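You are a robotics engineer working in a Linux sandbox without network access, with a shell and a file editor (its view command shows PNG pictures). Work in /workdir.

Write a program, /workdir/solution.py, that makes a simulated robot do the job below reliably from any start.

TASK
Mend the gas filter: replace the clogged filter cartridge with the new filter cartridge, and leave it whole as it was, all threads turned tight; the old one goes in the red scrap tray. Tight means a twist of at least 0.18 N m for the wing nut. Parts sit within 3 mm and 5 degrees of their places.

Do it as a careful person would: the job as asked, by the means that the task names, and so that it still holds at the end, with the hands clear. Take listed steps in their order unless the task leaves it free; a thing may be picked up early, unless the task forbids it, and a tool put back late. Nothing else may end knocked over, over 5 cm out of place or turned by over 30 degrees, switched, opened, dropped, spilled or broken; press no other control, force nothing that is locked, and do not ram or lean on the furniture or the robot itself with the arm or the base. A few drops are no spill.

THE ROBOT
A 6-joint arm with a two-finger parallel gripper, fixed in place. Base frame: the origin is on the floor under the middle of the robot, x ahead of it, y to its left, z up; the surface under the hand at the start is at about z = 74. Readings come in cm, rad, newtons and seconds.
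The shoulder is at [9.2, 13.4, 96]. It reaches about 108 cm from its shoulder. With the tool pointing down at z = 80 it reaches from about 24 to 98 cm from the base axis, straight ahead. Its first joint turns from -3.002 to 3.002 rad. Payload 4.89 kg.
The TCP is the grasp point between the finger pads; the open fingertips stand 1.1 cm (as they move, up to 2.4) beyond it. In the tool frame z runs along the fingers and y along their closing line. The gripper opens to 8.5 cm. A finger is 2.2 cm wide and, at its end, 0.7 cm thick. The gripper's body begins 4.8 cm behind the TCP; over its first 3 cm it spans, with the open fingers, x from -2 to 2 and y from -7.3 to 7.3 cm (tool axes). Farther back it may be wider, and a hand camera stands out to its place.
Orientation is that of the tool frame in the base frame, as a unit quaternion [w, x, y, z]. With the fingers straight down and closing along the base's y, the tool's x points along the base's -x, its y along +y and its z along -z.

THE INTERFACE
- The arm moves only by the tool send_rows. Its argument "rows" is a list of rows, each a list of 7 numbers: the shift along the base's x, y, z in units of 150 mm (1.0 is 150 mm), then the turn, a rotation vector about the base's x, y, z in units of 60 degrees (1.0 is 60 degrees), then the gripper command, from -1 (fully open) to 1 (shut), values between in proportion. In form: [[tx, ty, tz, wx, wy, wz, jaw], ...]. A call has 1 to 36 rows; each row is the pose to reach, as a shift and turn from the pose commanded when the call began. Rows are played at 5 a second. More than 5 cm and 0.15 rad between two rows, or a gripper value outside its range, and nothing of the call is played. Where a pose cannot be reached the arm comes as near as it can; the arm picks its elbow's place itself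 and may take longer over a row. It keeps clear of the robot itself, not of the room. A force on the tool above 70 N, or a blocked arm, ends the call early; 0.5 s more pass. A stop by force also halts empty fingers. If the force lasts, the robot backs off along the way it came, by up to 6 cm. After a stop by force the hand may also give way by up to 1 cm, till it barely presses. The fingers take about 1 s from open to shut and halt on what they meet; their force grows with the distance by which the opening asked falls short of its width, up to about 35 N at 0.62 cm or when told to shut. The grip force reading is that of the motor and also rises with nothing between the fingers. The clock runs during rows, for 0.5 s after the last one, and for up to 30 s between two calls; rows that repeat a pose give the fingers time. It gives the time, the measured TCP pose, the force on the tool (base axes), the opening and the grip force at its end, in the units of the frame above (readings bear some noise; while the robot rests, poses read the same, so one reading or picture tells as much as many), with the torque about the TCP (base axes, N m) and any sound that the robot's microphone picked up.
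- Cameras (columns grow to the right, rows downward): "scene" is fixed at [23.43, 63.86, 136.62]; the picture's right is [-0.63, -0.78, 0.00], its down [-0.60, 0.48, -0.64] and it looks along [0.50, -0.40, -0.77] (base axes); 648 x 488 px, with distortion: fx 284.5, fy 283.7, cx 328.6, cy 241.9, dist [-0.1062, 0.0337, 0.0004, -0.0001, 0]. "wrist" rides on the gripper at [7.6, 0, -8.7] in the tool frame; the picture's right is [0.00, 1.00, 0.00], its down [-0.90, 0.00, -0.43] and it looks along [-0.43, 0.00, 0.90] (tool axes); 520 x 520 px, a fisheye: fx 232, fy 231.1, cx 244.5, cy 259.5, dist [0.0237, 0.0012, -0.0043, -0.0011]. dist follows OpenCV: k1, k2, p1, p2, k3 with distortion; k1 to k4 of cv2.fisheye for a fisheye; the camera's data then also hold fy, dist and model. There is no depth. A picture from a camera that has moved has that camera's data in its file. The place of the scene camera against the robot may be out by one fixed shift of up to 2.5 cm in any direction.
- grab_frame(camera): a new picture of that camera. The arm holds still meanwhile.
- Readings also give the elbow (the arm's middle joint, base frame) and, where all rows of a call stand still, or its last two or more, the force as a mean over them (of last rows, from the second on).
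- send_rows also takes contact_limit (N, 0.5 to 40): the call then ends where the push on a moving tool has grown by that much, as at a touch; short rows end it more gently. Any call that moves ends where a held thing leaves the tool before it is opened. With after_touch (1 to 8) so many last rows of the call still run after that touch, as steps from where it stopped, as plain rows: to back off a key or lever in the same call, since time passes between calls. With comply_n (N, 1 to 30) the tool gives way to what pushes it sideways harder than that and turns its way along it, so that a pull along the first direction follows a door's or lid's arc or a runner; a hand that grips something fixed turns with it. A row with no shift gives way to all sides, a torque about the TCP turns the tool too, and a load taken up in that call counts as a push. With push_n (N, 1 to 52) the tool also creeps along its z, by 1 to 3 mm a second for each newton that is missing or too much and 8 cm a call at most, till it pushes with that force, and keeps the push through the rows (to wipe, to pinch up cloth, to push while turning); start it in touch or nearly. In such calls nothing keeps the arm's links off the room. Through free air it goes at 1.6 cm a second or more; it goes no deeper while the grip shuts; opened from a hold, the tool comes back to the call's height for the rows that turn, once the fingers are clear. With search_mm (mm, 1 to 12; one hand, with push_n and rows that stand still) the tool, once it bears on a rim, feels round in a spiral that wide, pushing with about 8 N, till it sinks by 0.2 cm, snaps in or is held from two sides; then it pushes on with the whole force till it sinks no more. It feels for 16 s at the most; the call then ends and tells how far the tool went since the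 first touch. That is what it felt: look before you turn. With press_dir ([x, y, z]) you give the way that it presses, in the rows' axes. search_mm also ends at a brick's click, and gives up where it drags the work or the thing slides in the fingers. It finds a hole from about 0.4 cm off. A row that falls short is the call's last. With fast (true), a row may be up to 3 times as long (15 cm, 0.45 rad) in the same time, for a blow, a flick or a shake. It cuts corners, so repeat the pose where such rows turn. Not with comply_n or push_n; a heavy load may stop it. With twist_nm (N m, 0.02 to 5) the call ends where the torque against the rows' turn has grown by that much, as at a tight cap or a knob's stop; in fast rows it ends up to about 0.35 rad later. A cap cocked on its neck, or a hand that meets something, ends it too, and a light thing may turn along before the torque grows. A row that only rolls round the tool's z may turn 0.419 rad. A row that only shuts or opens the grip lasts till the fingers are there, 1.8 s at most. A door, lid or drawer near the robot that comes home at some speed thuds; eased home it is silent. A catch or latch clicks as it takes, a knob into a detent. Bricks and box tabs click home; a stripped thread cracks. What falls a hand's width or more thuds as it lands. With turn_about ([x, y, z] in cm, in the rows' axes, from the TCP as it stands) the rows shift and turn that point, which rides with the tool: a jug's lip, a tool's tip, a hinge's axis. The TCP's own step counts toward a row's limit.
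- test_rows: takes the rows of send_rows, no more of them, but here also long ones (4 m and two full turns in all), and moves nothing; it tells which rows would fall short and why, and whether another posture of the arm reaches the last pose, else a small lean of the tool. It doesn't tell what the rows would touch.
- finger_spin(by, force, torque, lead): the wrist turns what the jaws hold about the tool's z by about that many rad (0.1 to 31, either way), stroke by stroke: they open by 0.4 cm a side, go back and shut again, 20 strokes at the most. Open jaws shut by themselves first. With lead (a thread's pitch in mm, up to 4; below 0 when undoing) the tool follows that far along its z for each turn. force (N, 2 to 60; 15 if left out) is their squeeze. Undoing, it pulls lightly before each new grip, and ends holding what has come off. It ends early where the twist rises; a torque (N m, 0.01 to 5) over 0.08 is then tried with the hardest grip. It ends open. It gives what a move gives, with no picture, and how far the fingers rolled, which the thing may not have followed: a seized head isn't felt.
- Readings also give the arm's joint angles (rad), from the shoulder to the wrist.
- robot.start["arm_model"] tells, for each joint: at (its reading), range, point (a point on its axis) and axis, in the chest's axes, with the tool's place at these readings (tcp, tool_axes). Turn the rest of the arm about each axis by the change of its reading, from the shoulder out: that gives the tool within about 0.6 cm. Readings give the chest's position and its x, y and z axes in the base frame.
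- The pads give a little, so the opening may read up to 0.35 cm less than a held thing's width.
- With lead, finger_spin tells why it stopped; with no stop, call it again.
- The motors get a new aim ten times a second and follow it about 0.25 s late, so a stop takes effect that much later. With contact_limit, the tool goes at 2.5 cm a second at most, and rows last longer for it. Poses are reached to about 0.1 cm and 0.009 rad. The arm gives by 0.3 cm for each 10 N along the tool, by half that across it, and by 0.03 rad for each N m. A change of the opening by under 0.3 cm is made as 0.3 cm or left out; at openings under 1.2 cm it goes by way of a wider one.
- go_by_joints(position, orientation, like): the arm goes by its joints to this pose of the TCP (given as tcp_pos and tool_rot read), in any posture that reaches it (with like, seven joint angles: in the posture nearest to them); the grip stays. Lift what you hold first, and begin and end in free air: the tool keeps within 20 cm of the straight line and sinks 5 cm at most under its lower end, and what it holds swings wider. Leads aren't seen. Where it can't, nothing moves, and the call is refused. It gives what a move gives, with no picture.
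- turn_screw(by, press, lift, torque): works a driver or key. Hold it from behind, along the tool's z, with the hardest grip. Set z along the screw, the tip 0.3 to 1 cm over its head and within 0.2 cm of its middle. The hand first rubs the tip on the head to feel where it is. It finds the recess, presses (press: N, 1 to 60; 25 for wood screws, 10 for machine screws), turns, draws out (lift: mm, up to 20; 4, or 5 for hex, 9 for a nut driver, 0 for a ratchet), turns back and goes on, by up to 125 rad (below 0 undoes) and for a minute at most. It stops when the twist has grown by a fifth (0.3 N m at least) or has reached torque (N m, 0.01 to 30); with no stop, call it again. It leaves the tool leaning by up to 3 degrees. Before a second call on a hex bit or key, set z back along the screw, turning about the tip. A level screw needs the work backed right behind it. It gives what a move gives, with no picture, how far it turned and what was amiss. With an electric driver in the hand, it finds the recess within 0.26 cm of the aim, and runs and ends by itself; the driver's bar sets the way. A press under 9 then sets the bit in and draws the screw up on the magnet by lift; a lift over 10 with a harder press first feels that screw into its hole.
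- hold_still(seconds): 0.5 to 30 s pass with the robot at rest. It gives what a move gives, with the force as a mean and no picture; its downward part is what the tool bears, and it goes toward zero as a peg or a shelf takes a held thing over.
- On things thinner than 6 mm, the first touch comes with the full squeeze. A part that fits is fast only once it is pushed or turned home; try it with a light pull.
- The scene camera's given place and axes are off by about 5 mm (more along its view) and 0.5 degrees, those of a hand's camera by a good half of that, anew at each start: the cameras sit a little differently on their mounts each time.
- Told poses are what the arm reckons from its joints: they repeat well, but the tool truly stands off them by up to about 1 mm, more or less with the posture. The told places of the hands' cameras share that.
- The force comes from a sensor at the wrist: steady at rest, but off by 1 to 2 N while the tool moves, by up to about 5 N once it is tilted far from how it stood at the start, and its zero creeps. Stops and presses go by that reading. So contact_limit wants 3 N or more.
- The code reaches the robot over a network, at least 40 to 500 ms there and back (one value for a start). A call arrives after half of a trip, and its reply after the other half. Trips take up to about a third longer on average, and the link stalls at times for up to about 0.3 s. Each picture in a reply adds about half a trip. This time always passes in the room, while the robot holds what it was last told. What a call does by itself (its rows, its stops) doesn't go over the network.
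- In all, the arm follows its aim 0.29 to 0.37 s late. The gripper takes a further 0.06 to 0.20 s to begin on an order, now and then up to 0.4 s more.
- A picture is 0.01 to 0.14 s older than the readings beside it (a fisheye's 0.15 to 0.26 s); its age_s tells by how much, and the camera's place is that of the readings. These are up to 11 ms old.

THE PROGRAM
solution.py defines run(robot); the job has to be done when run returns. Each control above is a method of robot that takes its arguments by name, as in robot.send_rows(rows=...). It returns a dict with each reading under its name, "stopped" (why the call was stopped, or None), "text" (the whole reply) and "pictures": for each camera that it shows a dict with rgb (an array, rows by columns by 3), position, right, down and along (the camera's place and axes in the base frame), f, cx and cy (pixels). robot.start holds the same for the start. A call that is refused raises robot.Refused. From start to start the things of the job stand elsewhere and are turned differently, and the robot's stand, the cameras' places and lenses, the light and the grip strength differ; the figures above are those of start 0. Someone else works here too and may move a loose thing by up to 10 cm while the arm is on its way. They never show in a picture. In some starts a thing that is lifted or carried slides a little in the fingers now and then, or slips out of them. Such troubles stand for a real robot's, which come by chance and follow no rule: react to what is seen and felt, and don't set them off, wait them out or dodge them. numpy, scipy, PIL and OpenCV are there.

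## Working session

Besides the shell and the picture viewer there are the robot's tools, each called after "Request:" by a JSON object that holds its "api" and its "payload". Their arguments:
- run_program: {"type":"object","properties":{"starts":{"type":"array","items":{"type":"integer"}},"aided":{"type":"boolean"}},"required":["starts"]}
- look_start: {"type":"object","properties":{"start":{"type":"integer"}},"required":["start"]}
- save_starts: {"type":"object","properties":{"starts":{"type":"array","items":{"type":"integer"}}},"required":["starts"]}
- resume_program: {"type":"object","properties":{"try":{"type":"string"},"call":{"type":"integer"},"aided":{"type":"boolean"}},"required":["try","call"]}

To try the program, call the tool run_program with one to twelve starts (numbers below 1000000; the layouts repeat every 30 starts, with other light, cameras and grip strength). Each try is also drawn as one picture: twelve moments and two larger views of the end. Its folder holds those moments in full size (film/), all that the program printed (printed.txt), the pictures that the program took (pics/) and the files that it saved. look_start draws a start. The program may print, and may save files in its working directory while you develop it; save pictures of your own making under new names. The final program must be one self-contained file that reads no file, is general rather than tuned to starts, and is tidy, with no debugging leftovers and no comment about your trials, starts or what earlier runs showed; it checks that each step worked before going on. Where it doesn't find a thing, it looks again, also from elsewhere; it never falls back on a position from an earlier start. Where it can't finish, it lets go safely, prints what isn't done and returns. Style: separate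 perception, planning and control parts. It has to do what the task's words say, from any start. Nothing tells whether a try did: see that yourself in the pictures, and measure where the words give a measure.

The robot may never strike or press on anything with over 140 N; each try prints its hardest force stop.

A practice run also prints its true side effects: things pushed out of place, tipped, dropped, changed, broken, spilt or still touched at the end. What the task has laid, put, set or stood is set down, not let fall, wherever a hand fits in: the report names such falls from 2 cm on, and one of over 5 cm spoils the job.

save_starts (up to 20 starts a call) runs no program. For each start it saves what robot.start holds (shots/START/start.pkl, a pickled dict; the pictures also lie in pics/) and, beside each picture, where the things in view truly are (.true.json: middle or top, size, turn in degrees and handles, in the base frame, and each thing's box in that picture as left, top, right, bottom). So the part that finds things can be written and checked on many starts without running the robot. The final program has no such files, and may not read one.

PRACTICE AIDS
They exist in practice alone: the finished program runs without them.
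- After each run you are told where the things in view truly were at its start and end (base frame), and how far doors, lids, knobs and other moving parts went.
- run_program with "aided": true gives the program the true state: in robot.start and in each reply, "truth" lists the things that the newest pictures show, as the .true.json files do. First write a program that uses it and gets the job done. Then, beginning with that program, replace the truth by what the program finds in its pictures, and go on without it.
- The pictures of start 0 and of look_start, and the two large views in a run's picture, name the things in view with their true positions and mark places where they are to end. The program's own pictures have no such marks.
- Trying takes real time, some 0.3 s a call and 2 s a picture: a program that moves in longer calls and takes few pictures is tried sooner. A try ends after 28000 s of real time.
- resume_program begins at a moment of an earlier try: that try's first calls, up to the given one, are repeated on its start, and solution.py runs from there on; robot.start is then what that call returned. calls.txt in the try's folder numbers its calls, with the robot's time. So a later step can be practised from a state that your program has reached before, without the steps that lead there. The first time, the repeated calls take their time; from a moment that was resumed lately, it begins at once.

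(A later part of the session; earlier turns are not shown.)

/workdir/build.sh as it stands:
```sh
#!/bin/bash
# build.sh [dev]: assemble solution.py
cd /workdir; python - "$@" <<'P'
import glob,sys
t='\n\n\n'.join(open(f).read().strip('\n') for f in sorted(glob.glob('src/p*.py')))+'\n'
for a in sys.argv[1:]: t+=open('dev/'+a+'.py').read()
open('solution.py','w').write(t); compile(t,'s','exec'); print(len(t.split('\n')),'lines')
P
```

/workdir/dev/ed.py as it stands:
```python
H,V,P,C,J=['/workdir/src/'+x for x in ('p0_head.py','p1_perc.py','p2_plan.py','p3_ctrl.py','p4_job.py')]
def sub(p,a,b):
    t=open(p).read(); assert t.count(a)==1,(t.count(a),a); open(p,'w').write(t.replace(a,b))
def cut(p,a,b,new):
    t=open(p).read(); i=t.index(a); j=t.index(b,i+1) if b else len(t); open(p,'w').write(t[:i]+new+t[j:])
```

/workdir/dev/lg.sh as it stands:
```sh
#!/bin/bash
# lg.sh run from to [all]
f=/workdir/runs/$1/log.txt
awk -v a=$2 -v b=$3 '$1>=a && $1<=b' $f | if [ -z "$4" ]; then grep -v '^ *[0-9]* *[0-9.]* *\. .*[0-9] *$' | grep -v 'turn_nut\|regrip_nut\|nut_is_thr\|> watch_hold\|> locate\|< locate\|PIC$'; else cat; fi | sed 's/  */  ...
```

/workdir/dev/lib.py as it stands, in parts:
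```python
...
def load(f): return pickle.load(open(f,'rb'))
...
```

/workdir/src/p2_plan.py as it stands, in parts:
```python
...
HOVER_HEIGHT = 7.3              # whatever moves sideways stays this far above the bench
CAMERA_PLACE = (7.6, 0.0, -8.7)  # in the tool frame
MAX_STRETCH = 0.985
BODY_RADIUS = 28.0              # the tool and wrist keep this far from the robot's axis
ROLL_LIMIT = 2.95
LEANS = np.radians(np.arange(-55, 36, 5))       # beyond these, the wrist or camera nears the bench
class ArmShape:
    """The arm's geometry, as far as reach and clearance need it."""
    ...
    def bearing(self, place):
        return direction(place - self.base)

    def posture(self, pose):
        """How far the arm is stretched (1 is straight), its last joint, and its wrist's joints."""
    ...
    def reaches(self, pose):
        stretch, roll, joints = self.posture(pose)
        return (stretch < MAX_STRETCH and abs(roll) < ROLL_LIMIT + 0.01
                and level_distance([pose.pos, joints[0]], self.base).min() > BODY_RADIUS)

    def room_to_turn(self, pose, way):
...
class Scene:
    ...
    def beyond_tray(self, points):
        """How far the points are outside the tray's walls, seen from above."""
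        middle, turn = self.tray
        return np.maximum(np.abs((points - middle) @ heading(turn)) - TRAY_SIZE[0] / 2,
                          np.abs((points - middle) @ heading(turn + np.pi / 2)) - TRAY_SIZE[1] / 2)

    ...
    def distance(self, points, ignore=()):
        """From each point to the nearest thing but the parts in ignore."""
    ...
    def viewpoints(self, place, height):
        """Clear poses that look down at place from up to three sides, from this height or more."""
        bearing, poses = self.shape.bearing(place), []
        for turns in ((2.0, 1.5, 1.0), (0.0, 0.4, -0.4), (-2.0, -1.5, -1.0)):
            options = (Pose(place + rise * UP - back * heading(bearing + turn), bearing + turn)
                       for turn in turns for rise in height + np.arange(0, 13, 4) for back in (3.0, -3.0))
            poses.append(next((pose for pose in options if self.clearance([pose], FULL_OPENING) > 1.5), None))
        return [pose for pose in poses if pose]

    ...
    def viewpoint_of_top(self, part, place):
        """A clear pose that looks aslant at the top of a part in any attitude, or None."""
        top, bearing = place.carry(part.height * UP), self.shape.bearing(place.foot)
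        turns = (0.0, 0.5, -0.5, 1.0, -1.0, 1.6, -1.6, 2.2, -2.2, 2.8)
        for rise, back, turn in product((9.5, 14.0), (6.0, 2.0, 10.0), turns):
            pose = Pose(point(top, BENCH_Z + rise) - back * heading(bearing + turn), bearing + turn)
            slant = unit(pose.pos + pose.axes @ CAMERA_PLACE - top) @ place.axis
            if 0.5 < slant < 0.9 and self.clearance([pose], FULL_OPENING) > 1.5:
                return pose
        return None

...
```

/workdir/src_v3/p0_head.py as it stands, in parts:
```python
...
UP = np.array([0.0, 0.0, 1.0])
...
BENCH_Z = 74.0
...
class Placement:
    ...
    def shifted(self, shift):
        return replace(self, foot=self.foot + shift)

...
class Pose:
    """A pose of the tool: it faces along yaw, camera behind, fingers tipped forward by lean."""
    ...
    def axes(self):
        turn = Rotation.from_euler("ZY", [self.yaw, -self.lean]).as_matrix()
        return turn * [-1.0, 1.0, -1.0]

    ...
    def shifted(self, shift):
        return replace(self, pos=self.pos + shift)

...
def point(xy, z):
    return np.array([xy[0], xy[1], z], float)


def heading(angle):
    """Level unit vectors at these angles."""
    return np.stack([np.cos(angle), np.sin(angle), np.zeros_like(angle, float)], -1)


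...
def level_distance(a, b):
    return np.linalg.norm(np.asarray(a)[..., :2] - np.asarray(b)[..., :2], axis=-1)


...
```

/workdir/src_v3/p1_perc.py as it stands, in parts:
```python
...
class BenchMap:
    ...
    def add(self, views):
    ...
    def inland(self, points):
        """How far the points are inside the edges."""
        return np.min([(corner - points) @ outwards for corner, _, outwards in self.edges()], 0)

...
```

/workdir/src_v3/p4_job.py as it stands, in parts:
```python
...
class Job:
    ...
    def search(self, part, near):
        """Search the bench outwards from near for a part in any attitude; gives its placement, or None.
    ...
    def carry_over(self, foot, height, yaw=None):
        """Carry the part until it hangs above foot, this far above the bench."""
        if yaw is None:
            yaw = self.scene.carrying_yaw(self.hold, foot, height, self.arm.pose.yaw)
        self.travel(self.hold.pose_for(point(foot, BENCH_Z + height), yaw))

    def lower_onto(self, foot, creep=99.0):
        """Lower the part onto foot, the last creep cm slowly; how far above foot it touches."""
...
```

```bash
cd /workdir; head -c 2500 runs/036_start9/probe.txt; echo; grep -n "BODY_RADIUS" -r dev/*.py | head
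```

```text
-30 0 0 n=2 | would fall short: row 16, 17, 18, 19, 20, 21, 22, 23, 24, 25, 26, 27, 28, 29 (row 16: the arm would meet the robot's body; short by 0.5 cm and 0.0 rad; no clear posture reaches the last pose from here)
-30 0 -25 n=2 | would fall short: row 27, 28, 29 (row 27: the arm would meet the robot's body; short by 0.6 cm and 0.0 rad; no clear posture reaches the last pose from here)
-30 0 25 n=2 | would fall short: row 6, 7, 8, 9, 10, 11, 12, 13, 14, 15, 16, 17, 18, 19, 20, 21, 22, 23, 24, 25, 26, 27, 28, 29 (row 6: the arm would meet the robot's body; short by 1.0 cm and 0.0 rad; no clear posture reaches the last pose from here)
-30 -60 0 n=2 | would fall short: row 16, 17, 18, 19, 20, 21, 22, 23, 24, 25, 26, 27, 28, 29 (row 16: the arm would meet the robot's body; short by 0.5 cm and 0.0 rad; no clear posture reaches the last pose from here)
-30 -60 -25 n=2 | would fall short: row 23, 24, 25, 26, 27, 28, 29 (row 23: the arm would meet the robot's body; short by 0.6 cm and 0.0 rad; no clear posture reaches the last pose from here)
-30 -60 25 n=2 | would fall short: row 12, 13, 14, 15, 16, 17, 18, 19, 20, 21, 22, 23, 24, 25, 26, 27, 28, 29 (row 12: the arm would meet the robot's body; short by 0.9 cm and 0.0 rad; no clear posture reaches the last pose from here)
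-30 60 0 n=2 | would fall short: row 16, 17, 18, 19, 20, 21, 22, 23, 24, 25, 26, 27, 28, 29 (row 16: the arm would meet the robot's body; short by 0.5 cm and 0.0 rad; no clear posture reaches the last pose from here)
-30 60 -25 n=2 | would fall short: row 23, 24, 25, 26, 27, 28, 29 (row 23: the arm would meet the robot's body; short by 1.1 cm and 0.0 rad; no clear posture reaches the last pose from here)
-30 60 25 n=2 | would fall short: row 12, 13, 14, 15, 16, 17, 18, 19, 20, 21, 22, 23, 24, 25, 26, 27, 28, 29 (row 12: the arm would meet the robot's body; short by 0.4 cm and 0.0 rad; no clear posture reaches the last pose from here)
-30 -120 0 n=3 | would fall short: row 17, 18, 19, 20, 21, 22, 23, 24, 25, 26, 27, 28, 29, 30 (row 17: the arm would meet the robot's body; short by 0.5 cm and 0.0 rad; no clear posture reaches the last pose from here)
-30 -120 -25 n=3 | would fall short: row 13, 14, 15, 16, 17, 18, 19, 20, 21, 22, 23, 24, 25, 26, 27, 28, 29, 30 (row 13: the arm would meet the robot's body; short by 0.4 cm and 0.0 rad; no clear posture reaches the last pose from here)
-30 -120 25 n=3 | would fall short: row 24, 25, 26, 27, 28, 29, 30 (row 24: the arm would meet the robot's body; sh
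```

```bash
cd /workdir; cat > dev/t16.py <<'P'
from lib import *
sh=ArmShape(load('/workdir/shots/9/start.pkl'))
for l in open('/workdir/runs/036_start9/probe.txt'):
    w=l.split(); b,dy,lean=map(int,w[:3]); n=int(w[3][2:]); m=re.search(r'\(row (\d+): ([^;]*)',l)
    if not m: print(l[:60]); continue
    r=40-(int(m[1])-n-1); p=Pose(point(sh.base,76.5)+r*heading(np.radians(b)),np.radians(b+dy),np.radians(lean))
    s,ro,j=sh.posture(p); cam=p.pos+p.axes@CAMERA_PLACE
    if b in(0,60): print(b,dy,lean,'r',r,'joints',level_distance(j,sh.base).round(1),j[:,2].round(0),'cam %.0f'%level_distance(cam,sh.base),m[2][-12:])
P
dev/py dev/t16.py
```

```text
0 0 0 r 27 joints [27.  19.  13.4] [101. 101. 101.] cam 19 robot's body
0 0 -25 r 16 joints [26.2 18.9 13.3] [ 98. 102. 102.] cam 13 robot's body
0 0 25 r 37 joints [26.8 19.3 13.9] [98. 95. 95.] cam 26 robot's body
0 -60 0 r 27 joints [27.  19.  13.4] [101. 101. 101.] cam 24 robot's body
0 -60 -25 r 19 joints [25.7 18.6 12.8] [ 98. 103. 103.] cam 18 robot's body
0 -60 25 r 31 joints [27.4 19.6 14.3] [98. 96. 96.] cam 27 robot's body
0 60 0 r 27 joints [27.  19.  13.4] [101. 101. 101.] cam 24 robot's body
0 60 -25 r 20 joints [26.6 18.8 13.1] [ 98. 100. 100.] cam 19 robot's body
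0 60 25 r 31 joints [27.4 19.4 14. ] [ 98. 100. 100.] cam 27 robot's body
0 -120 0 r 27 joints [27.  19.  13.4] [101. 101. 101.] cam 31 robot's body
0 -120 -25 r 31 joints [27.4 19.4 14. ] [ 98. 100. 100.] cam 33 robot's body
0 -120 25 r 20 joints [26.6 18.8 13.1] [ 98. 100. 100.] cam 27 robot's body
0 120 0 r 27 joints [27.  19.  13.4] [101. 101. 101.] cam 31 robot's body
0 120 -25 r 31 joints [27.4 19.6 14.3] [98. 96. 96.] cam 33 robot's body
0 120 25 r 19 joints [25.7 18.6 12.8] [ 98. 103. 103.] cam 26 robot's body
60 0 0 r 27 joints [27.  19.  13.4] [101. 101. 101.] cam 19 robot's body
60 0 -25 r 16 joints [26.2 18.9 13.3] [ 98. 102. 102.] cam 13 robot's body
60 0 25 r 37 joints [26.8 19.3 13.9] [98. 95. 95.] cam 26 robot's body
60 -60 0 r 27 joints [27.  19.  13.4] [101. 101. 101.] cam 24 robot's body
60 -60 -25 r 21 joints [27.6 20.1 15. ] [ 98. 103. 103.] cam 20 robot's body
60 -60 25 r 31 joints [27.4 19.6 14.3] [98. 96. 96.] cam 27 robot's body
60 60 0 r 27 joints [27.  19.  13.4] [101. 101. 101.] cam 24 robot's body
60 60 -25 r 20 joints [26.6 18.8 13.1] [ 98. 100. 100.] cam 19 robot's body
60 60 25 r 31 joints [27.4 19.4 14. ] [ 98. 100. 100.] cam 27 robot's body
60 -120 0 r 27 joints [27.  19.  13.4] [101. 101. 101.] cam 31 robot's body
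60 -120 -25 r 31 joints [27.4 19.4 14. ] [ 98. 100. 100.] cam 33 robot's body
60 -120 25 r 20 joints [26.6 18.8 13.1] [ 98. 100. 100.] cam 27 robot's body
60 120 0 r 27 joints [27.  19.  13.4] [101. 101. 101.] cam 31 robot's body
60 120 -25 r 31 joints [27.4 19.6 14.3] [98. 96. 96.] cam 33 robot's body
60 120 25 r 21 joints [27.6 20.1 15. ] [ 98. 103. 103.] cam 28 robot's body
```

```bash
cd /workdir; cat > dev/e11.py <<'P'
from ed import *
sub(P,'''BODY_RADIUS = 28.0              # the tool and wrist keep this far from the robot's axis
''','''WRIST_RADIUS = 28.0             # the wrist and the fingers keep this far from the robot's axis
FINGER_RADIUS = 18.0
''')
sub(P,'''                and level_distance([pose.pos, joints[0]], self.base).min() > BODY_RADIUS)
''','''                and (level_distance([pose.pos, joints[0]], self.base) > [FINGER_RADIUS, WRIST_RADIUS]).all())

    def off_body(self, pose):
        """A pose with the fingers down, moved outwards if it is too near to the robot's body."""
        missing = max(0.0, WRIST_RADIUS + 1.0 - level_distance(pose.pos, self.base))
        return pose.shifted(missing * heading(self.bearing(pose.pos)))
''')
sub(P,'''            options = (Pose(place + rise * UP - back * heading(bearing + turn), bearing + turn)
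''','''            options = (self.shape.off_body(Pose(place + rise * UP - back * heading(bearing + turn), bearing + turn))
''')
sub(P,'''            pose = Pose(point(top, BENCH_Z + rise) - back * heading(bearing + turn), bearing + turn)
''','''            yaw = bearing + turn
            pose = self.shape.off_body(Pose(point(top, BENCH_Z + rise) - back * heading(yaw), yaw))
''')
P
dev/py dev/e11.py; grep -n BODY_RADIUS src/*; (timeout 500 dev/py -u dev/t_plan.py 5 300 any > /tmp/p1.txt 2>&1 &) ; timeout 500 dev/py -u dev/t_plan.py 2 300 near 2>&1; cat /tmp/p1.txt
```

```text
43 9 wing nut [20.7  8. ] r17 inl2 gap25 t74 3 fetch: the X cannot be reached 0.1s
196 9 new filter cartridge [22.5  3. ] r17 inl4 gap27 t0 3 fetch: the X cannot be reached 0.8s
251 9 new filter cartridge [21.8  3.6] r16 inl3 gap27 t180 3 fetch: the X cannot be reached 0.9s
Counter({'ok': 297, 'fetch: the X cannot be reached': 3}) 0.8 2.6
24 7 filter bowl [52.3 95.9] r107 inl10 gap32 t90 0 fetch: the X cannot be reached 0.1s
35 22 filter bowl [69.6 86. ] r107 inl9 gap25 t0 0 fetch: the X cannot be reached 0.8s
40 11 filter bowl [106.  -39.8] r108 inl7 gap43 t90 0 fetch: the X cannot be reached 0.1s
46 14 new filter cartridge [49.1 94.1] r103 inl11 gap33 t90 0 fetch: the X cannot be reached 0.1s
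100 14 new filter cartridge [60.6 89.5] r105 inl12 gap26 t180 0 bad 2.2s
111 22 wing nut [82.3 77.7] r109 inl5 gap13 t74 0 fetch: the X cannot be reached 0.1s
131 13 swarf catcher ring [  53.4 -101.3] r112 inl11 gap8 t90 0 fetch: the X cannot be reached 0.1s
147 27 wing nut [69.  97.8] r116 inl5 gap32 t90 0 fetch: the X cannot be reached 0.1s
149 27 filter bowl [74.4 97.4] r119 inl3 gap29 t90 0 fetch: the X cannot be reached 0.1s
152 15 swarf catcher ring [80.  67.5] r100 inl12 gap4 t90 0 fetch: the X cannot be reached 0.1s
156 1 filter bowl [113.    6.7] r107 inl4 gap14 t90 0 fetch: the X cannot be reached 0.1s
160 17 wing nut [70.6 83.5] r106 inl3 gap13 t180 0 bad 1.5s
162 8 filter bowl [67.3 96.6] r114 inl8 gap14 t90 0 fetch: the X cannot be reached 0.1s
172 27 new filter cartridge [75.2 98.3] r120 inl2 gap30 t90 0 fetch: the X cannot be reached 0.1s
194 11 new filter cartridge [103.4 -55.7] r112 inl2 gap33 t180 0 fetch: the X cannot be reached 0.8s
205 19 wing nut [47.9 98.5] r107 inl5 gap33 t74 0 fetch: the X cannot be reached 0.1s
239 2 filter bowl [75.7 83.8] r109 inl3 gap10 t0 0 fetch: the X cannot be reached 0.8s
274 8 filter bowl [111.4  45.7] r115 inl2 gap9 t0 0 fetch: the X cannot be reached 0.9s
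277 13 wing nut [  59.1 -107.1] r120 inl3 gap13 t0 0 fetch: the X cannot be reached 0.1s
287 29 filter bowl [62. 86.] r103 inl16 gap13 t90 0 fetch: the X cannot be reached 0.2s
293 7 new filter cartridge [66.1 99. ] r116 inl3 gap22 t0 0 fetch: the X cannot be reached 0.8s
```

```bash
cd /workdir; cat dev/cfg.py dev/inject.py; ./build.sh logger
```

```text
_DROPS=[1,1,1,1,1,1,1,1]; _P=0.6; _UPTO=11; _NEAR=0

# ---- practice only: drops made on purpose to exercise the recovery ----
_rng=np.random.default_rng(int(abs(hash(round(_tm.time(),3)))%100000)); _send=_Proxy.send_rows; _state=dict(left=0,fetch=False,k=0)
_tr=Job.transfer
def _t2(self,*a):
    _state['left']=_DROPS[_state['k']] if _state['k']<8 else 0; _state['k']+=1; return _tr(self,*a)
Job.transfer=_t2
_fetch=Job.fetch
def _ff(self,*a):
    _state['fetch']=True
    try: return _fetch(self,*a)
    finally: _state['fetch']=False
Job.fetch=_ff
def _inj(s,**k):
    job=_JOB[0]; h=job and job.hold; rows=k['rows']
    if h and not _state['fetch'] and _state['left']>0 and h.part not in job.scene.stack and h.part not in job.scene.loose and len(rows)>3 and 'twist_nm' not in k and 'push_n' not in k:
        end=np.array(rows[-1][:3])*15
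        if end[2]>-0.3 or 'contact_limit' not in k:
            if _rng.random()<(_P if np.hypot(*end[:2])>3 else _P/8):
                _state['left']-=1; i=_rng.integers(0,max(1,len(rows)-2)); jaw=max(-1,rows[0][6]-0.5)
                c=[n for n,r in enumerate(rows[:-1]) if 0.5<level_distance(job.arm.pose.pos+15*np.array(r[:3]),job.scene.filter)<_NEAR]
                if c and _rng.random()<0.8: i=int(_rng.choice(c))
                rows=[r[:6]+[jaw if n>=i else r[6]] for n,r in enumerate(rows[:i+2])]; _w('INJECT')
                r=dict(_send(s,rows=rows)); r['stopped']='injected'; return r
    return _send(s,**k)
_Proxy.send_rows=_inj
_steps=Job.steps
Job.steps=lambda self:_steps(self)[:_UPTO]
2119 lines
```

Request:
{"api": "run_program", "payload": {"starts": [238], "aided": true}}

```text
start 238: the program ran to its end; ended at 587 s after 324 calls; force stops 0; side effects: none; picture: runs/037_start238/film.png
truly, at the start (base frame, cm): new filter cartridge middle [65.8, -29.0, 76.2], turned -141.0 degrees; filter bowl middle [54.5, -30.0, 81.3], turned -90.0 degrees; wing nut middle [54.5, -30.0, 85.4], turned -90.0 degrees; scrap top [60.6, -52.3, 74.4], turned -65.0 degrees
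truly, at the end (base frame, cm): filter bowl middle [54.5, -30.0, 81.3], turned -104.0 degrees; wing nut middle [54.5, -30.0, 85.4], turned 79.0 degrees; clogged filter cartridge middle [61.1, -52.5, 76.6], turned -60.0 degrees; scrap top [60.6, -52.3, 74.4], turned -65.0 degrees; red scrap tray middle [60.6, -52.3, 75.5], turned -65.0 degrees; filter leaflet middle [83.8, -31.2, 87.3], turned -82.0 degrees
The filter is mended.
```

```bash
cd /workdir; cat > dev/nearby.py <<'P'

# ---- practice only: parts laid down near the robot to exercise the recovery ----
_rng=np.random.default_rng(int(_tm.time())%100000); _done=set(); _park=Job.park
def _p2(self):
    part=self.hold.part; sc=self.scene
    if part in _done: return _park(self)
    _done.add(part)
    g=sc.bench.grid; r=level_distance(g,sc.shape.base); want=_rng.uniform(21,33)
    ok=(sc.bench.inland(g)>8)&(sc.distance(g+0.5*UP)>9)&(sc.beyond_tray(g)>8)
    cost=np.abs(r-want)+1e3*~ok+0.03*level_distance(g,sc.filter); spot=g[np.unravel_index(cost.argmin(),cost.shape)]
    self.hold=replace(self.hold,lean=np.radians(-45)); _w('NEARBY',_f(spot),level_distance(spot,sc.shape.base))
    self.carry_over(spot,HOVER_HEIGHT,sc.shape.bearing(spot)+_rng.uniform(-0.5,0.5)); self.lower_onto(spot,1.5)
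    raise PartLost
Job.park=_p2
P
./build.sh logger nearby
```

```text
2133 lines
```

Request:
{"api": "run_program", "payload": {"starts": [9,25,5,28], "aided": true}}

```text
start 9: the program ran to its end; ended at 1276 s after 637 calls; force stops 4, the hardest at 84 N; side effects: gf bowl on the floor; picture: runs/038_start9/film.png
truly, at the start (base frame, cm): new filter cartridge middle [41.0, 39.6, 76.2], turned -108.0 degrees; filter bowl middle [54.5, 40.0, 81.3], turned -90.0 degrees; wing nut middle [54.5, 40.0, 85.4], turned -90.0 degrees; scrap top [47.2, 23.7, 74.4], turned -50.0 degrees
truly, at the end (base frame, cm): new filter cartridge middle [54.5, 40.0, 80.6], turned -117.0 degrees; swarf catcher ring middle [54.4, 40.0, 83.3], turned -96.0 degrees; filter bowl middle [-80.2, 55.8, 2.8], turned -122.0 degrees; clogged filter cartridge middle [47.0, 23.5, 76.6], turned -91.0 degrees; scrap top [47.3, 23.7, 74.4], turned -50.0 degrees; filter leaflet middle [93.2, 31.4, 87.3], turned -110.0 degrees; ear defenders middle [90.0, -12.0, 78.1], turned -60.0 degrees
Stopped: there is no clear way for the hand. Not done: fit the bowl; fit and tighten the wing nut; check the tray.

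start 25: the program ran to its end; ended at 1107 s after 490 calls; force stops 4, the hardest at 70 N; side effects: none; picture: runs/038_start25/film.png
truly, at the start (base frame, cm): new filter cartridge middle [71.7, 63.1, 76.2], turned -56.0 degrees; filter bowl middle [54.5, 45.0, 81.3], turned -90.0 degrees; wing nut middle [54.5, 45.0, 85.4], turned -90.0 degrees; scrap top [53.3, 16.8, 74.4], turned -120.0 degrees
truly, at the end (base frame, cm): filter bowl middle [54.5, 45.0, 81.3], turned -147.0 degrees; wing nut middle [54.5, 45.0, 85.4], turned -98.0 degrees; clogged filter cartridge middle [53.5, 16.4, 76.6], turned -135.0 degrees; scrap top [53.3, 16.8, 74.4], turned -120.0 degrees; red scrap tray middle [53.3, 16.8, 75.5], turned -120.0 degrees; filter leaflet middle [79.1, 32.2, 87.3], turned -81.0 degrees
The filter is mended.

start 5: the program ran to its end; ended at 990 s after 467 calls; force stops 0; side effects: none; picture: runs/038_start5/film.png
truly, at the start (base frame, cm): new filter cartridge middle [41.3, 36.8, 76.2], turned 64.0 degrees; filter bowl middle [54.5, 40.0, 81.3], turned -90.0 degrees; wing nut middle [54.5, 40.0, 85.4], turned -90.0 degrees; scrap top [54.6, 21.6, 74.4], turned -99.0 degrees
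truly, at the end (base frame, cm): filter bowl middle [54.5, 40.0, 81.3], turned -118.0 degrees; wing nut middle [54.5, 40.0, 85.4], turned -102.0 degrees; clogged filter cartridge middle [55.0, 21.5, 76.6], turned -105.0 degrees; scrap top [54.6, 21.6, 74.4], turned -99.0 degrees; red scrap tray middle [54.6, 21.6, 75.5], turned -99.0 degrees; filter leaflet middle [78.2, 45.7, 87.3], turned -101.0 degrees
The filter is mended.

start 28: the program ran to its end; ended at 1057 s after 450 calls; force stops 0; side effects: none; picture: runs/038_start28/film.png
truly, at the start (base frame, cm): new filter cartridge middle [65.8, -29.0, 76.2], turned -141.0 degrees; filter bowl middle [54.5, -30.0, 81.3], turned -90.0 degrees; wing nut middle [54.5, -30.0, 85.4], turned -90.0 degrees; scrap top [60.6, -52.3, 74.4], turned -65.0 degrees
truly, at the end (base frame, cm): filter bowl middle [54.6, -30.0, 81.3], turned -87.0 degrees; wing nut middle [54.5, -30.0, 85.4], turned 78.0 degrees; clogged filter cartridge middle [61.0, -52.5, 76.6], turned -60.0 degrees; scrap top [60.6, -52.3, 74.4], turned -65.0 degrees; red scrap tray middle [60.6, -52.3, 75.5], turned -65.0 degrees; filter leaflet middle [83.8, -31.2, 87.3], turned -82.0 degrees
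The filter is mended.
```

```bash
cd /workdir; for s in 9 25 5 28; do echo == $s; grep -n "NEARBY\|STOP\|SHORT\|REFUSED" runs/038_start$s/log.txt | grep -v "changed by as much\|sank and\|torque against\|twist" | sed 's/  */ /g' | cut -c1-230; done
```

```text
== 9
218: 114 200.2 NEARBY [26.50 12.30 74.00] 23.90566806763649
257: 137 256.3 . 3 [25.63, 12.45, 76.54] y73 F [-1.9, 0.59, 6.91] T -0.03 w 4.37 g 28.4 STOP stopped in row 2: the force on the tool passed its limit at 70 N (the readings are from after the stop); the c
259: 138 257.0 . 14 contact [25.42, 12.43, 76.52] y73 F [-3.6, -0.4, -0.7] T 0.08 w 4.37 g 27.7 STOP stopped in row 1: the force on the tool passed its limit at 70 N (the readings are from after the stop); the c
361: 184 350.0 . 19 [54.3, 54.07, 83.91] y-39 F [-0.5, -0.4, 0.1] T 0.01 w 0.67 g 0.2 STOP stopped in row 17: the held thing left the tool; the commanded pose is now the measured one
504: 246 479.9 NEARBY [27.50 10.80 74.00] 24.05905579527207
555: 274 550.4 . 18 [34.46, 24.44, 84.3] y11 F [-1.5, 0.6, 0.4] T 0.02 w 4.2 g 0.2 STOP stopped in row 6: the held thing left the tool; the commanded pose is now the measured one
673: 326 662.3 . 15 contact [41.41, 48.52, 84.82] y54 F [-0.2, -0.6, -0.2] T -0.03 w 4.44 g 0.1 STOP stopped in row 12: the held thing left the tool; the commanded pose is now the measured one
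776: 366 732.1 NEARBY [28.00 21.30 74.00] 30.620054960107765
977: 446 886.5 . 15 contact [45.51, 59.81, 79.49] y57 F [-0.7, -0.2, -0.4] T -0.02 w 2.04 g 0.1 STOP stopped in row 6: the held thing left the tool; the commanded pose is now the measured one
1108: 490 964.7 . 14 [52.71, 41.38, 94.26] y41 F [-0.1, 0.1, -0.4] T 0.01 w 4.44 g 0.1 STOP stopped in row 10: the held thing left the tool; the commanded pose is now the measured one heard: thud
1306: 630 1265.9 . 17 [92.91, 13.8, 95.96] y-107 F [-24.4, -10.65, 66.07] T 0.04 w 8.52 g 0.0 STOP stopped in row 17: the force on the tool passed its limit at 84 N (the readings are from after the stop); the 
1308: 632 1270.0 . 10 [93.38, 13.41, 96.11] y-107 F [-12.97, -16.32, 68.44] T -0.03 w 8.52 g 0.0 STOP stopped in row 10: the force on the tool passed its limit at 81 N (the readings are from after the stop); the 
== 25
218: 114 233.3 NEARBY [28.90 7.10 74.00] 23.990883685267043
257: 137 297.7 . 3 [28.21, 7.45, 76.61] y60 F [-0.82, 0.19, 3.77] T -0.01 w 4.35 g 39.9 STOP stopped in row 1: the force on the tool passed its limit at 70 N (the readings are from after the stop); the c
259: 138 301.9 . 14 contact [28.05, 7.45, 76.72] y61 F [0.5, -0.7, 2.0] T 0.0 w 4.35 g 40.1 STOP stopped in row 1: the force on the tool passed its limit at 70 N (the readings are from after the stop); the c
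264: 139 304.8 . 4 contact [27.86, 7.43, 76.7] y61 F [-1.0, -0.3, -1.0] T 0.01 w 4.35 g 39.6 STOP stopped in row 1: the force on the tool passed its limit at 70 N (the readings are from after the stop); the c
266: 140 307.2 . 1 [27.81, 7.39, 76.36] y61 F [-38.14, 22.27, 154.76] T 0.01 w 5.25 g 0.0 STOP stopped in row 1: the force on the tool passed its limit at 70 N (the readings are from after the stop); the c
405: 201 458.1 NEARBY [26.40 12.60 74.00] 23.996510162938588
560: 271 629.9 NEARBY [29.90 19.10 74.00] 30.61474318037014
== 5
206: 107 202.2 NEARBY [29.05 7.90 74.00] 24.37567640087168
359: 173 364.1 NEARBY [26.55 12.40 74.00] 24.009864639352173
529: 247 534.5 NEARBY [30.05 18.90 74.00] 30.595646749170356
== 28
218: 114 249.0 NEARBY [32.20 -14.95 74.00] 30.18132385698149
318: 156 355.0 NEARBY [31.70 -18.45 74.00] 31.65579109357398
473: 226 532.5 NEARBY [34.70 -14.95 74.00] 32.3753348980362
```

View /workdir/runs/038_start9/film.png

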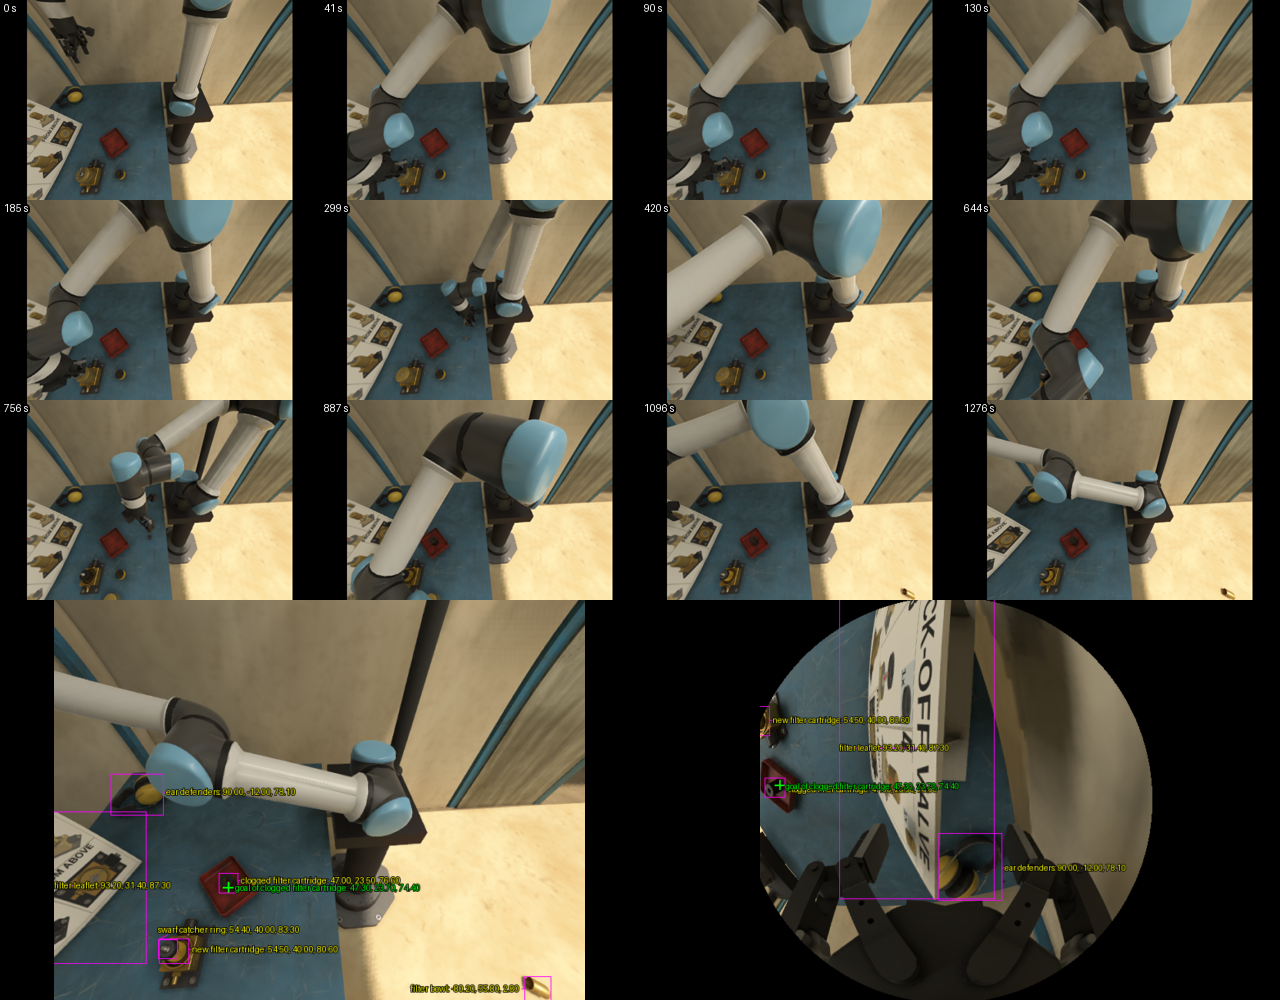

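```bash
cd /workdir; dev/lg.sh 038_start25 126 150 a | cut -c1-150; echo; dev/lg.sh 038_start9 130 142 a | cut -c1-150
```

```text
 126 267.2 . 18 [42.33 8.35 94.02] y131 F [-0.52 0.14 0.19] T 0.0 w 8.51 g 0.0 
 127 267.2 PIC
 127 267.2 = likely_spots (V123,V125,V127) nut -> ([28.00 7.20 74.00],[50.40 17.60 74.00],[58.40 19.40 74.00])
 127 267.2 > examine nut [28.00 7.20 74.00] (V123,V125,V127)
 128 270.1 . 6 [34.33 5.91 83.03] y132 F [-0.02 -0.53 0.09] T 0.0 w 8.51 g 0.2 
 129 270.1 PIC
 130 275.3 . 18 [33.44 9.04 83.07] y18 F [0.1 -0.3 0.08] T 0.0 w 8.51 g 0.1 
 131 275.3 PIC
 132 280.4 . 18 [32.37 12.03 83.01] y-97 F [0.03 -0.42 0.25] T -0.01 w 8.51 g 0.0 
 133 280.4 PIC
 133 280.4 = fit_silhouette (V129,V131,V133) nut -> (Pl([28.04 7.13 74.00] w-29),0.68)
 133 280.4 < examine (Pl([28.04 7.13 74.00] w-29),1.24)
 133 280.4 < search Pl([28.04 7.13 74.00] w-29)
 133 280.4 < find Pl([28.04 7.13 74.00] w-29)
 133 280.4 > clear_neighbour nut Pl([28.04 7.13 74.00] w-29)
 133 280.4 < clear_neighbour False
 133 280.4 > fetch nut Pl([28.04 7.13 74.00] w-29)
 134 288.7 . 31 [28.13 7.39 83.33] y60 F [-0.33 -0.23 -0.95] T -0.01 w 5.63 g 0.1 
 135 293.1 . 17 contact [28.16 7.37 76.86] y60 F [-0.2 -0.3 -0.8] T 0.0 w 5.63 g 0.0 
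 136 295.8 . 10 contact [28.14 7.4 76.17] y61 F [-0.4 0.6 1.6] T -0.02 w 5.63 g 0.3 STOP stopped in row 9: the force on the tool changed by as much as
 137 297.7 . 3 [28.21 7.45 76.61] y60 F [-0.82 0.19 3.77] T -0.01 w 4.35 g 39.9 STOP stopped in row 1: the force on the tool passed its limit at 70 N 
 137 297.7 > lift 7.00
 138 301.9 . 14 contact [28.05 7.45 76.72] y61 F [0.5 -0.7 2.0] T 0.0 w 4.35 g 40.1 STOP stopped in row 1: the force on the tool passed its limit at 7
 138 301.9 ! lift PartLost 
 138 301.9 ! fetch PartLost 
 138 301.9 ! recover PartLost 
 138 301.9 > let_go
 139 304.8 . 4 contact [27.86 7.43 76.7] y61 F [-1.0 -0.3 -1.0] T 0.01 w 4.35 g 39.6 STOP stopped in row 1: the force on the tool passed its limit at 
 139 304.8 > release
 140 307.2 . 1 [27.81 7.39 76.36] y61 F [-38.14 22.27 154.76] T 0.01 w 5.25 g 0.0 STOP stopped in row 1: the force on the tool passed its limit at 70 
 141 308.7 . 1 [27.78 7.4 76.37] y61 F [-0.88 -0.2 -0.25] T 0.03 w 6.02 g 0.2 
 142 311.1 . 7 [27.83 7.38 83.39] y61 F [-0.97 0.0 -1.15] T 0.01 w 6.02 g 0.1 
 142 311.1 > recover nut
 142 311.1 > find nut [28.05 7.45 76.72]
 142 311.1 > search nut [28.05 7.45 76.72]
 143 314.7 . 13 [41.98 9.9 94.01] y134 F [-0.37 0.0 0.29] T 0.0 w 8.48 g 0.0 
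 144 314.7 PIC nut[27.7 7.1 75.1] y-29 t0
 145 319.8 . 18 [37.06 11.06 94.05] y20 F [-0.08 -0.09 0.5] T -0.01 w 8.48 g 0.0 
 146 319.8 PIC
 147 324.9 . 18 [40.17 15.09 94.02] y-95 F [-0.68 -0.24 0.44] T 0.0 w 8.48 g 0.0 
 148 324.9 PIC
 148 324.9 = likely_spots (V144,V146,V148) nut -> ([27.70 7.10 74.00],[50.30 17.70 74.00],[58.30 19.30 74.00])
 148 324.9 > examine nut [27.70 7.10 74.00] (V144,V146,V148)
 149 327.7 . 6 [32.31 12.04 83.08] y-96 F [-0.24 -0.15 0.18] T 0.0 w 8.48 g 0.1 
 150 327.7 PIC

 130 236.4 . 18 [30.6 15.31 83.0] y32 F [-0.51 -0.28 0.02] T -0.01 w 8.47 g 0.0 
 131 236.4 PIC
 132 240.9 . 18 [28.73 17.9 83.0] y-83 F [-0.34 -0.26 0.1] T -0.01 w 8.52 g 0.0 
 133 240.9 PIC
 133 240.9 = fit_silhouette (V129,V131,V133) nut -> (Pl([25.46 12.14 74.00] w-16),0.72)
 133 240.9 < examine (Pl([25.46 12.14 74.00] w-16),1.32)
 133 240.9 < search Pl([25.46 12.14 74.00] w-16)
 133 240.9 < find Pl([25.46 12.14 74.00] w-16)
 133 240.9 > clear_neighbour nut Pl([25.46 12.14 74.00] w-16)
 133 240.9 < clear_neighbour False
 133 240.9 > fetch nut Pl([25.46 12.14 74.00] w-16)
 134 248.5 . 31 [25.46 12.37 83.33] y73 F [-0.95 -0.37 0.24] T 0.03 w 5.59 g 0.1 
 135 252.7 . 17 contact [25.49 12.38 76.85] y73 F [-0.7 0.1 0.6] T 0.04 w 5.59 g 0.1 
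 136 255.0 . 10 contact [25.51 12.38 76.22] y73 F [-0.7 -0.1 1.0] T 0.04 w 5.59 g 0.2 STOP stopped in row 9: the force on the tool changed by as much 
 137 256.3 . 3 [25.63 12.45 76.54] y73 F [-1.9 0.59 6.91] T -0.03 w 4.37 g 28.4 STOP stopped in row 2: the force on the tool passed its limit at 70 N 
 137 256.3 > lift 7.00
 138 257.0 . 14 contact [25.42 12.43 76.52] y73 F [-3.6 -0.4 -0.7] T 0.08 w 4.37 g 27.7 STOP stopped in row 1: the force on the tool passed its limit 
 138 257.0 ! lift PartLost 
 138 257.0 ! fetch PartLost 
 138 257.0 ! recover PartLost 
 138 257.0 > let_go
 139 257.7 . 3 contact [25.49 12.46 76.54] y73 F [-3.8 -0.8 -1.8] T 0.07 w 4.37 g 27.7 STOP stopped in row 1: the force on the tool changed by as much
 139 257.7 > release
 140 259.6 . 1 [25.67 12.45 76.69] y73 F [-1.32 -0.04 2.17] T 0.03 w 5.04 g 0.1 
 141 260.9 . 1 [25.67 12.45 76.7] y73 F [-0.5 -0.28 0.01] T 0.03 w 6.05 g 0.1 
 142 263.1 . 7 [25.48 12.45 83.42] y73 F [-0.82 -0.17 0.24] T 0.03 w 6.05 g 0.1 
 142 263.1 > recover nut
 142 263.1 > find nut [25.42 12.43 76.52]
 142 263.1 > search nut [25.42 12.43 76.52]
```

```bash
cd /workdir; dev/lg.sh 038_start9 0 8 a | grep leaflet; dev/lg.sh 038_start9 484 640 a | grep -v "PIC$" | cut -c1-130 | awk 'NR<14 || /likely|examine|STOP|search|! /|| $1>622'
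```

```text
 7 9.6 = find_leaflet (V3,V5,V7) -> ([71.50 30.80 74.00],0.00)
 484 954.9 > confirm bowl V484 [42.96 49.30 74.02]
 484 954.9 = refine_standing V484 bowl -> ([42.96 49.29 74.02],0.94)
 484 954.9 < confirm Pl([42.96 49.29 74.02] w0)
 485 956.0 . 1 [42.98 49.33 78.57] y53 F [-0.2 -0.3 0.1] T 0.01 w 8.04 g 0.0 
 485 956.0 < descend_round True
 485 956.0 > take_hold bowl Pl([42.96 49.29 74.02] w0)
 486 957.9 . 3 [42.95 49.25 78.58] y53 F [-0.29 -0.34 0.42] T 0.0 w 5.33 g 23.2 
 487 957.9 PIC bowl[42.9 49.2 77.0] y-162 t0
 487 957.9 = refine_standing V487 bowl -> ([42.96 49.30 74.02],0.98)
 487 957.9 = fit_height V487 bowl -> ([42.96 49.30 74.02],0.74)
 487 957.9 < take_hold H([-0.07 0.02 4.55] l-0.3 w-127)
 487 957.9 > lift 7.30
 488 962.1 . 15 contact [42.91 49.26 85.84] y53 F [-0.28 -0.2 -1.25] T -0.03 w 5.33 g 23.3 
 490 964.7 . 14 [52.71 41.38 94.26] y41 F [-0.1 0.1 -0.4] T 0.01 w 4.44 g 0.1 STOP stopped in row 10: the held thing left the tool
 490 964.7 ! align_over_post PartLost 
 490 964.7 ! put_on_post PartLost 
 499 981.8 > search bowl [52.71 41.38 94.26]
 505 994.3 = likely_spots (V501,V503,V505) bowl -> ()
 511 1004.9 = likely_spots (V507,V509,V511) bowl -> ()
 517 1016.6 = likely_spots (V513,V515,V517) bowl -> ()
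 523 1028.0 = likely_spots (V519,V521,V523) bowl -> ()
 529 1040.8 = likely_spots (V525,V527,V529) bowl -> ([48.00 28.00 74.00],[48.40 18.00 74.00])
 529 1040.8 > examine bowl [48.00 28.00 74.00] (V525,V527,V529)
 535 1052.2 < examine (None,0.00)
 535 1052.2 > examine bowl [48.40 18.00 74.00] (V525,V527,V529)
 541 1063.2 < examine (Pl([44.44 23.86 76.70] w29 t90 h-61),0.33)
 547 1075.5 = likely_spots (V543,V545,V547) bowl -> ()
 553 1087.1 = likely_spots (V549,V551,V553) bowl -> ()
 559 1101.1 = likely_spots (V555,V557,V559) bowl -> ()
 565 1114.8 = likely_spots (V561,V563,V565) bowl -> ()
 571 1128.7 = likely_spots (V567,V569,V571) bowl -> ([47.90 27.60 74.00])
 577 1140.7 = likely_spots (V573,V575,V577) bowl -> ([83.90 -10.80 74.00],[52.30 22.60 74.00])
 577 1140.7 > examine bowl [83.90 -10.80 74.00] (V573,V575,V577)
 577 1140.7 < examine (None,0.00)
 577 1140.7 > examine bowl [52.30 22.60 74.00] (V573,V575,V577)
 583 1152.5 < examine (Pl([52.78 23.73 74.00] w0),0.54)
 589 1167.5 = likely_spots (V585,V587,V589) bowl -> ()
 596 1189.3 = likely_spots (V592,V594,V596) bowl -> ()
 602 1204.2 = likely_spots (V598,V600,V602) bowl -> ([55.80 -30.20 74.00],[39.80 -30.20 74.00],[47.80 -30.20 74.00])
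 602 1204.2 > examine bowl [55.80 -30.20 74.00] (V598,V600,V602)
 608 1216.2 < examine (Pl([61.95 -33.16 74.00] w6),0.00)
 608 1216.2 > examine bowl [39.80 -30.20 74.00] (V598,V600,V602)
 614 1227.7 < examine (Pl([44.78 -32.02 76.70] w90 t90 h0),0.00)
 614 1227.7 > examine bowl [47.80 -30.20 74.00] (V598,V600,V602)
 620 1238.7 < examine (Pl([55.04 -32.60 74.00] w49),0.00)
 623 1247.3 . 18 [81.07 -7.9 93.98] y-6 F [-0.1 0.02 -0.3] T -0.01 w 8.52 g 0.0 
 625 1251.8 . 18 [84.97 -11.01 93.98] y109 F [-0.42 0.22 -0.16] T -0.01 w 8.52 g 0.1 
 626 1251.8 = likely_spots (V622,V624,V626) bowl -> ([93.00 11.40 74.00],[104.60 -0.20 74.00],[104.80 -18.00 74.00])
 626 1251.8 > examine bowl [93.00 11.40 74.00] (V622,V624,V626)
 627 1254.5 . 9 [94.56 8.93 86.96] y122 F [-0.2 0.13 0.05] T 0.0 w 8.52 g 0.1 
 629 1261.7 . 30 [86.18 11.6 108.93] y-43 F [-0.2 -0.4 -0.5] T -0.01 w 8.52 g 0.0 
 630 1265.9 . 17 [92.91 13.8 95.96] y-107 F [-24.4 -10.65 66.07] T 0.04 w 8.52 g 0.0 STOP stopped in row 17: the force on the tool
 631 1267.2 . 3 [92.87 13.76 98.99] y-107 F [-0.5 0.1 -0.4] T -0.02 w 8.52 g 0.1 
 632 1270.0 . 10 [93.38 13.41 96.11] y-107 F [-12.97 -16.32 68.44] T -0.03 w 8.52 g 0.0 STOP stopped in row 10: the force on the t
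 633 1271.0 . 1 [93.3 13.29 96.01] y-107 F [-0.6 -0.2 0.0] T -0.01 w 8.52 g 0.1 
 634 1272.5 . 3 [93.15 13.32 98.99] y-107 F [-0.4 -0.1 -0.6] T -0.03 w 8.52 g 0.1 
 634 1272.5 = fit_silhouette (V628) bowl -> (Pl([93.62 13.70 77.61] w162 t97 h71),0.91)
 634 1272.5 < examine (Pl([93.62 13.70 77.61] w162 t97 h71),1.00)
 634 1272.5 < search Pl([93.62 13.70 77.61] w162 t97 h71)
 634 1272.5 > right_way_round Pl([93.62 13.70 77.61] w162 t97 h71)
 634 1272.5 ! right_way_round NoWay there is no clear way for the hand
 634 1272.5 ! find NoWay there is no clear way for the hand
 634 1272.5 ! recover NoWay there is no clear way for the hand
 634 1272.5 ! transfer NoWay there is no clear way for the hand
 634 1272.5 > give_up
 634 1272.5 > let_go
 634 1272.5 > release
 635 1273.7 . 1 [93.13 13.32 99.0] y-107 F [-0.63 0.02 -0.5] T -0.03 w 8.52 g 0.1 
 636 1274.8 . 1 [93.14 13.32 99.0] y-107 F [-0.63 0.04 -0.46] T -0.03 w 8.52 g 0.1 
 637 1276.2 . 3 [93.14 13.32 99.0] y-107 F [-0.65 0.06 -0.5] T -0.02 w 8.52 g 0.0 
```

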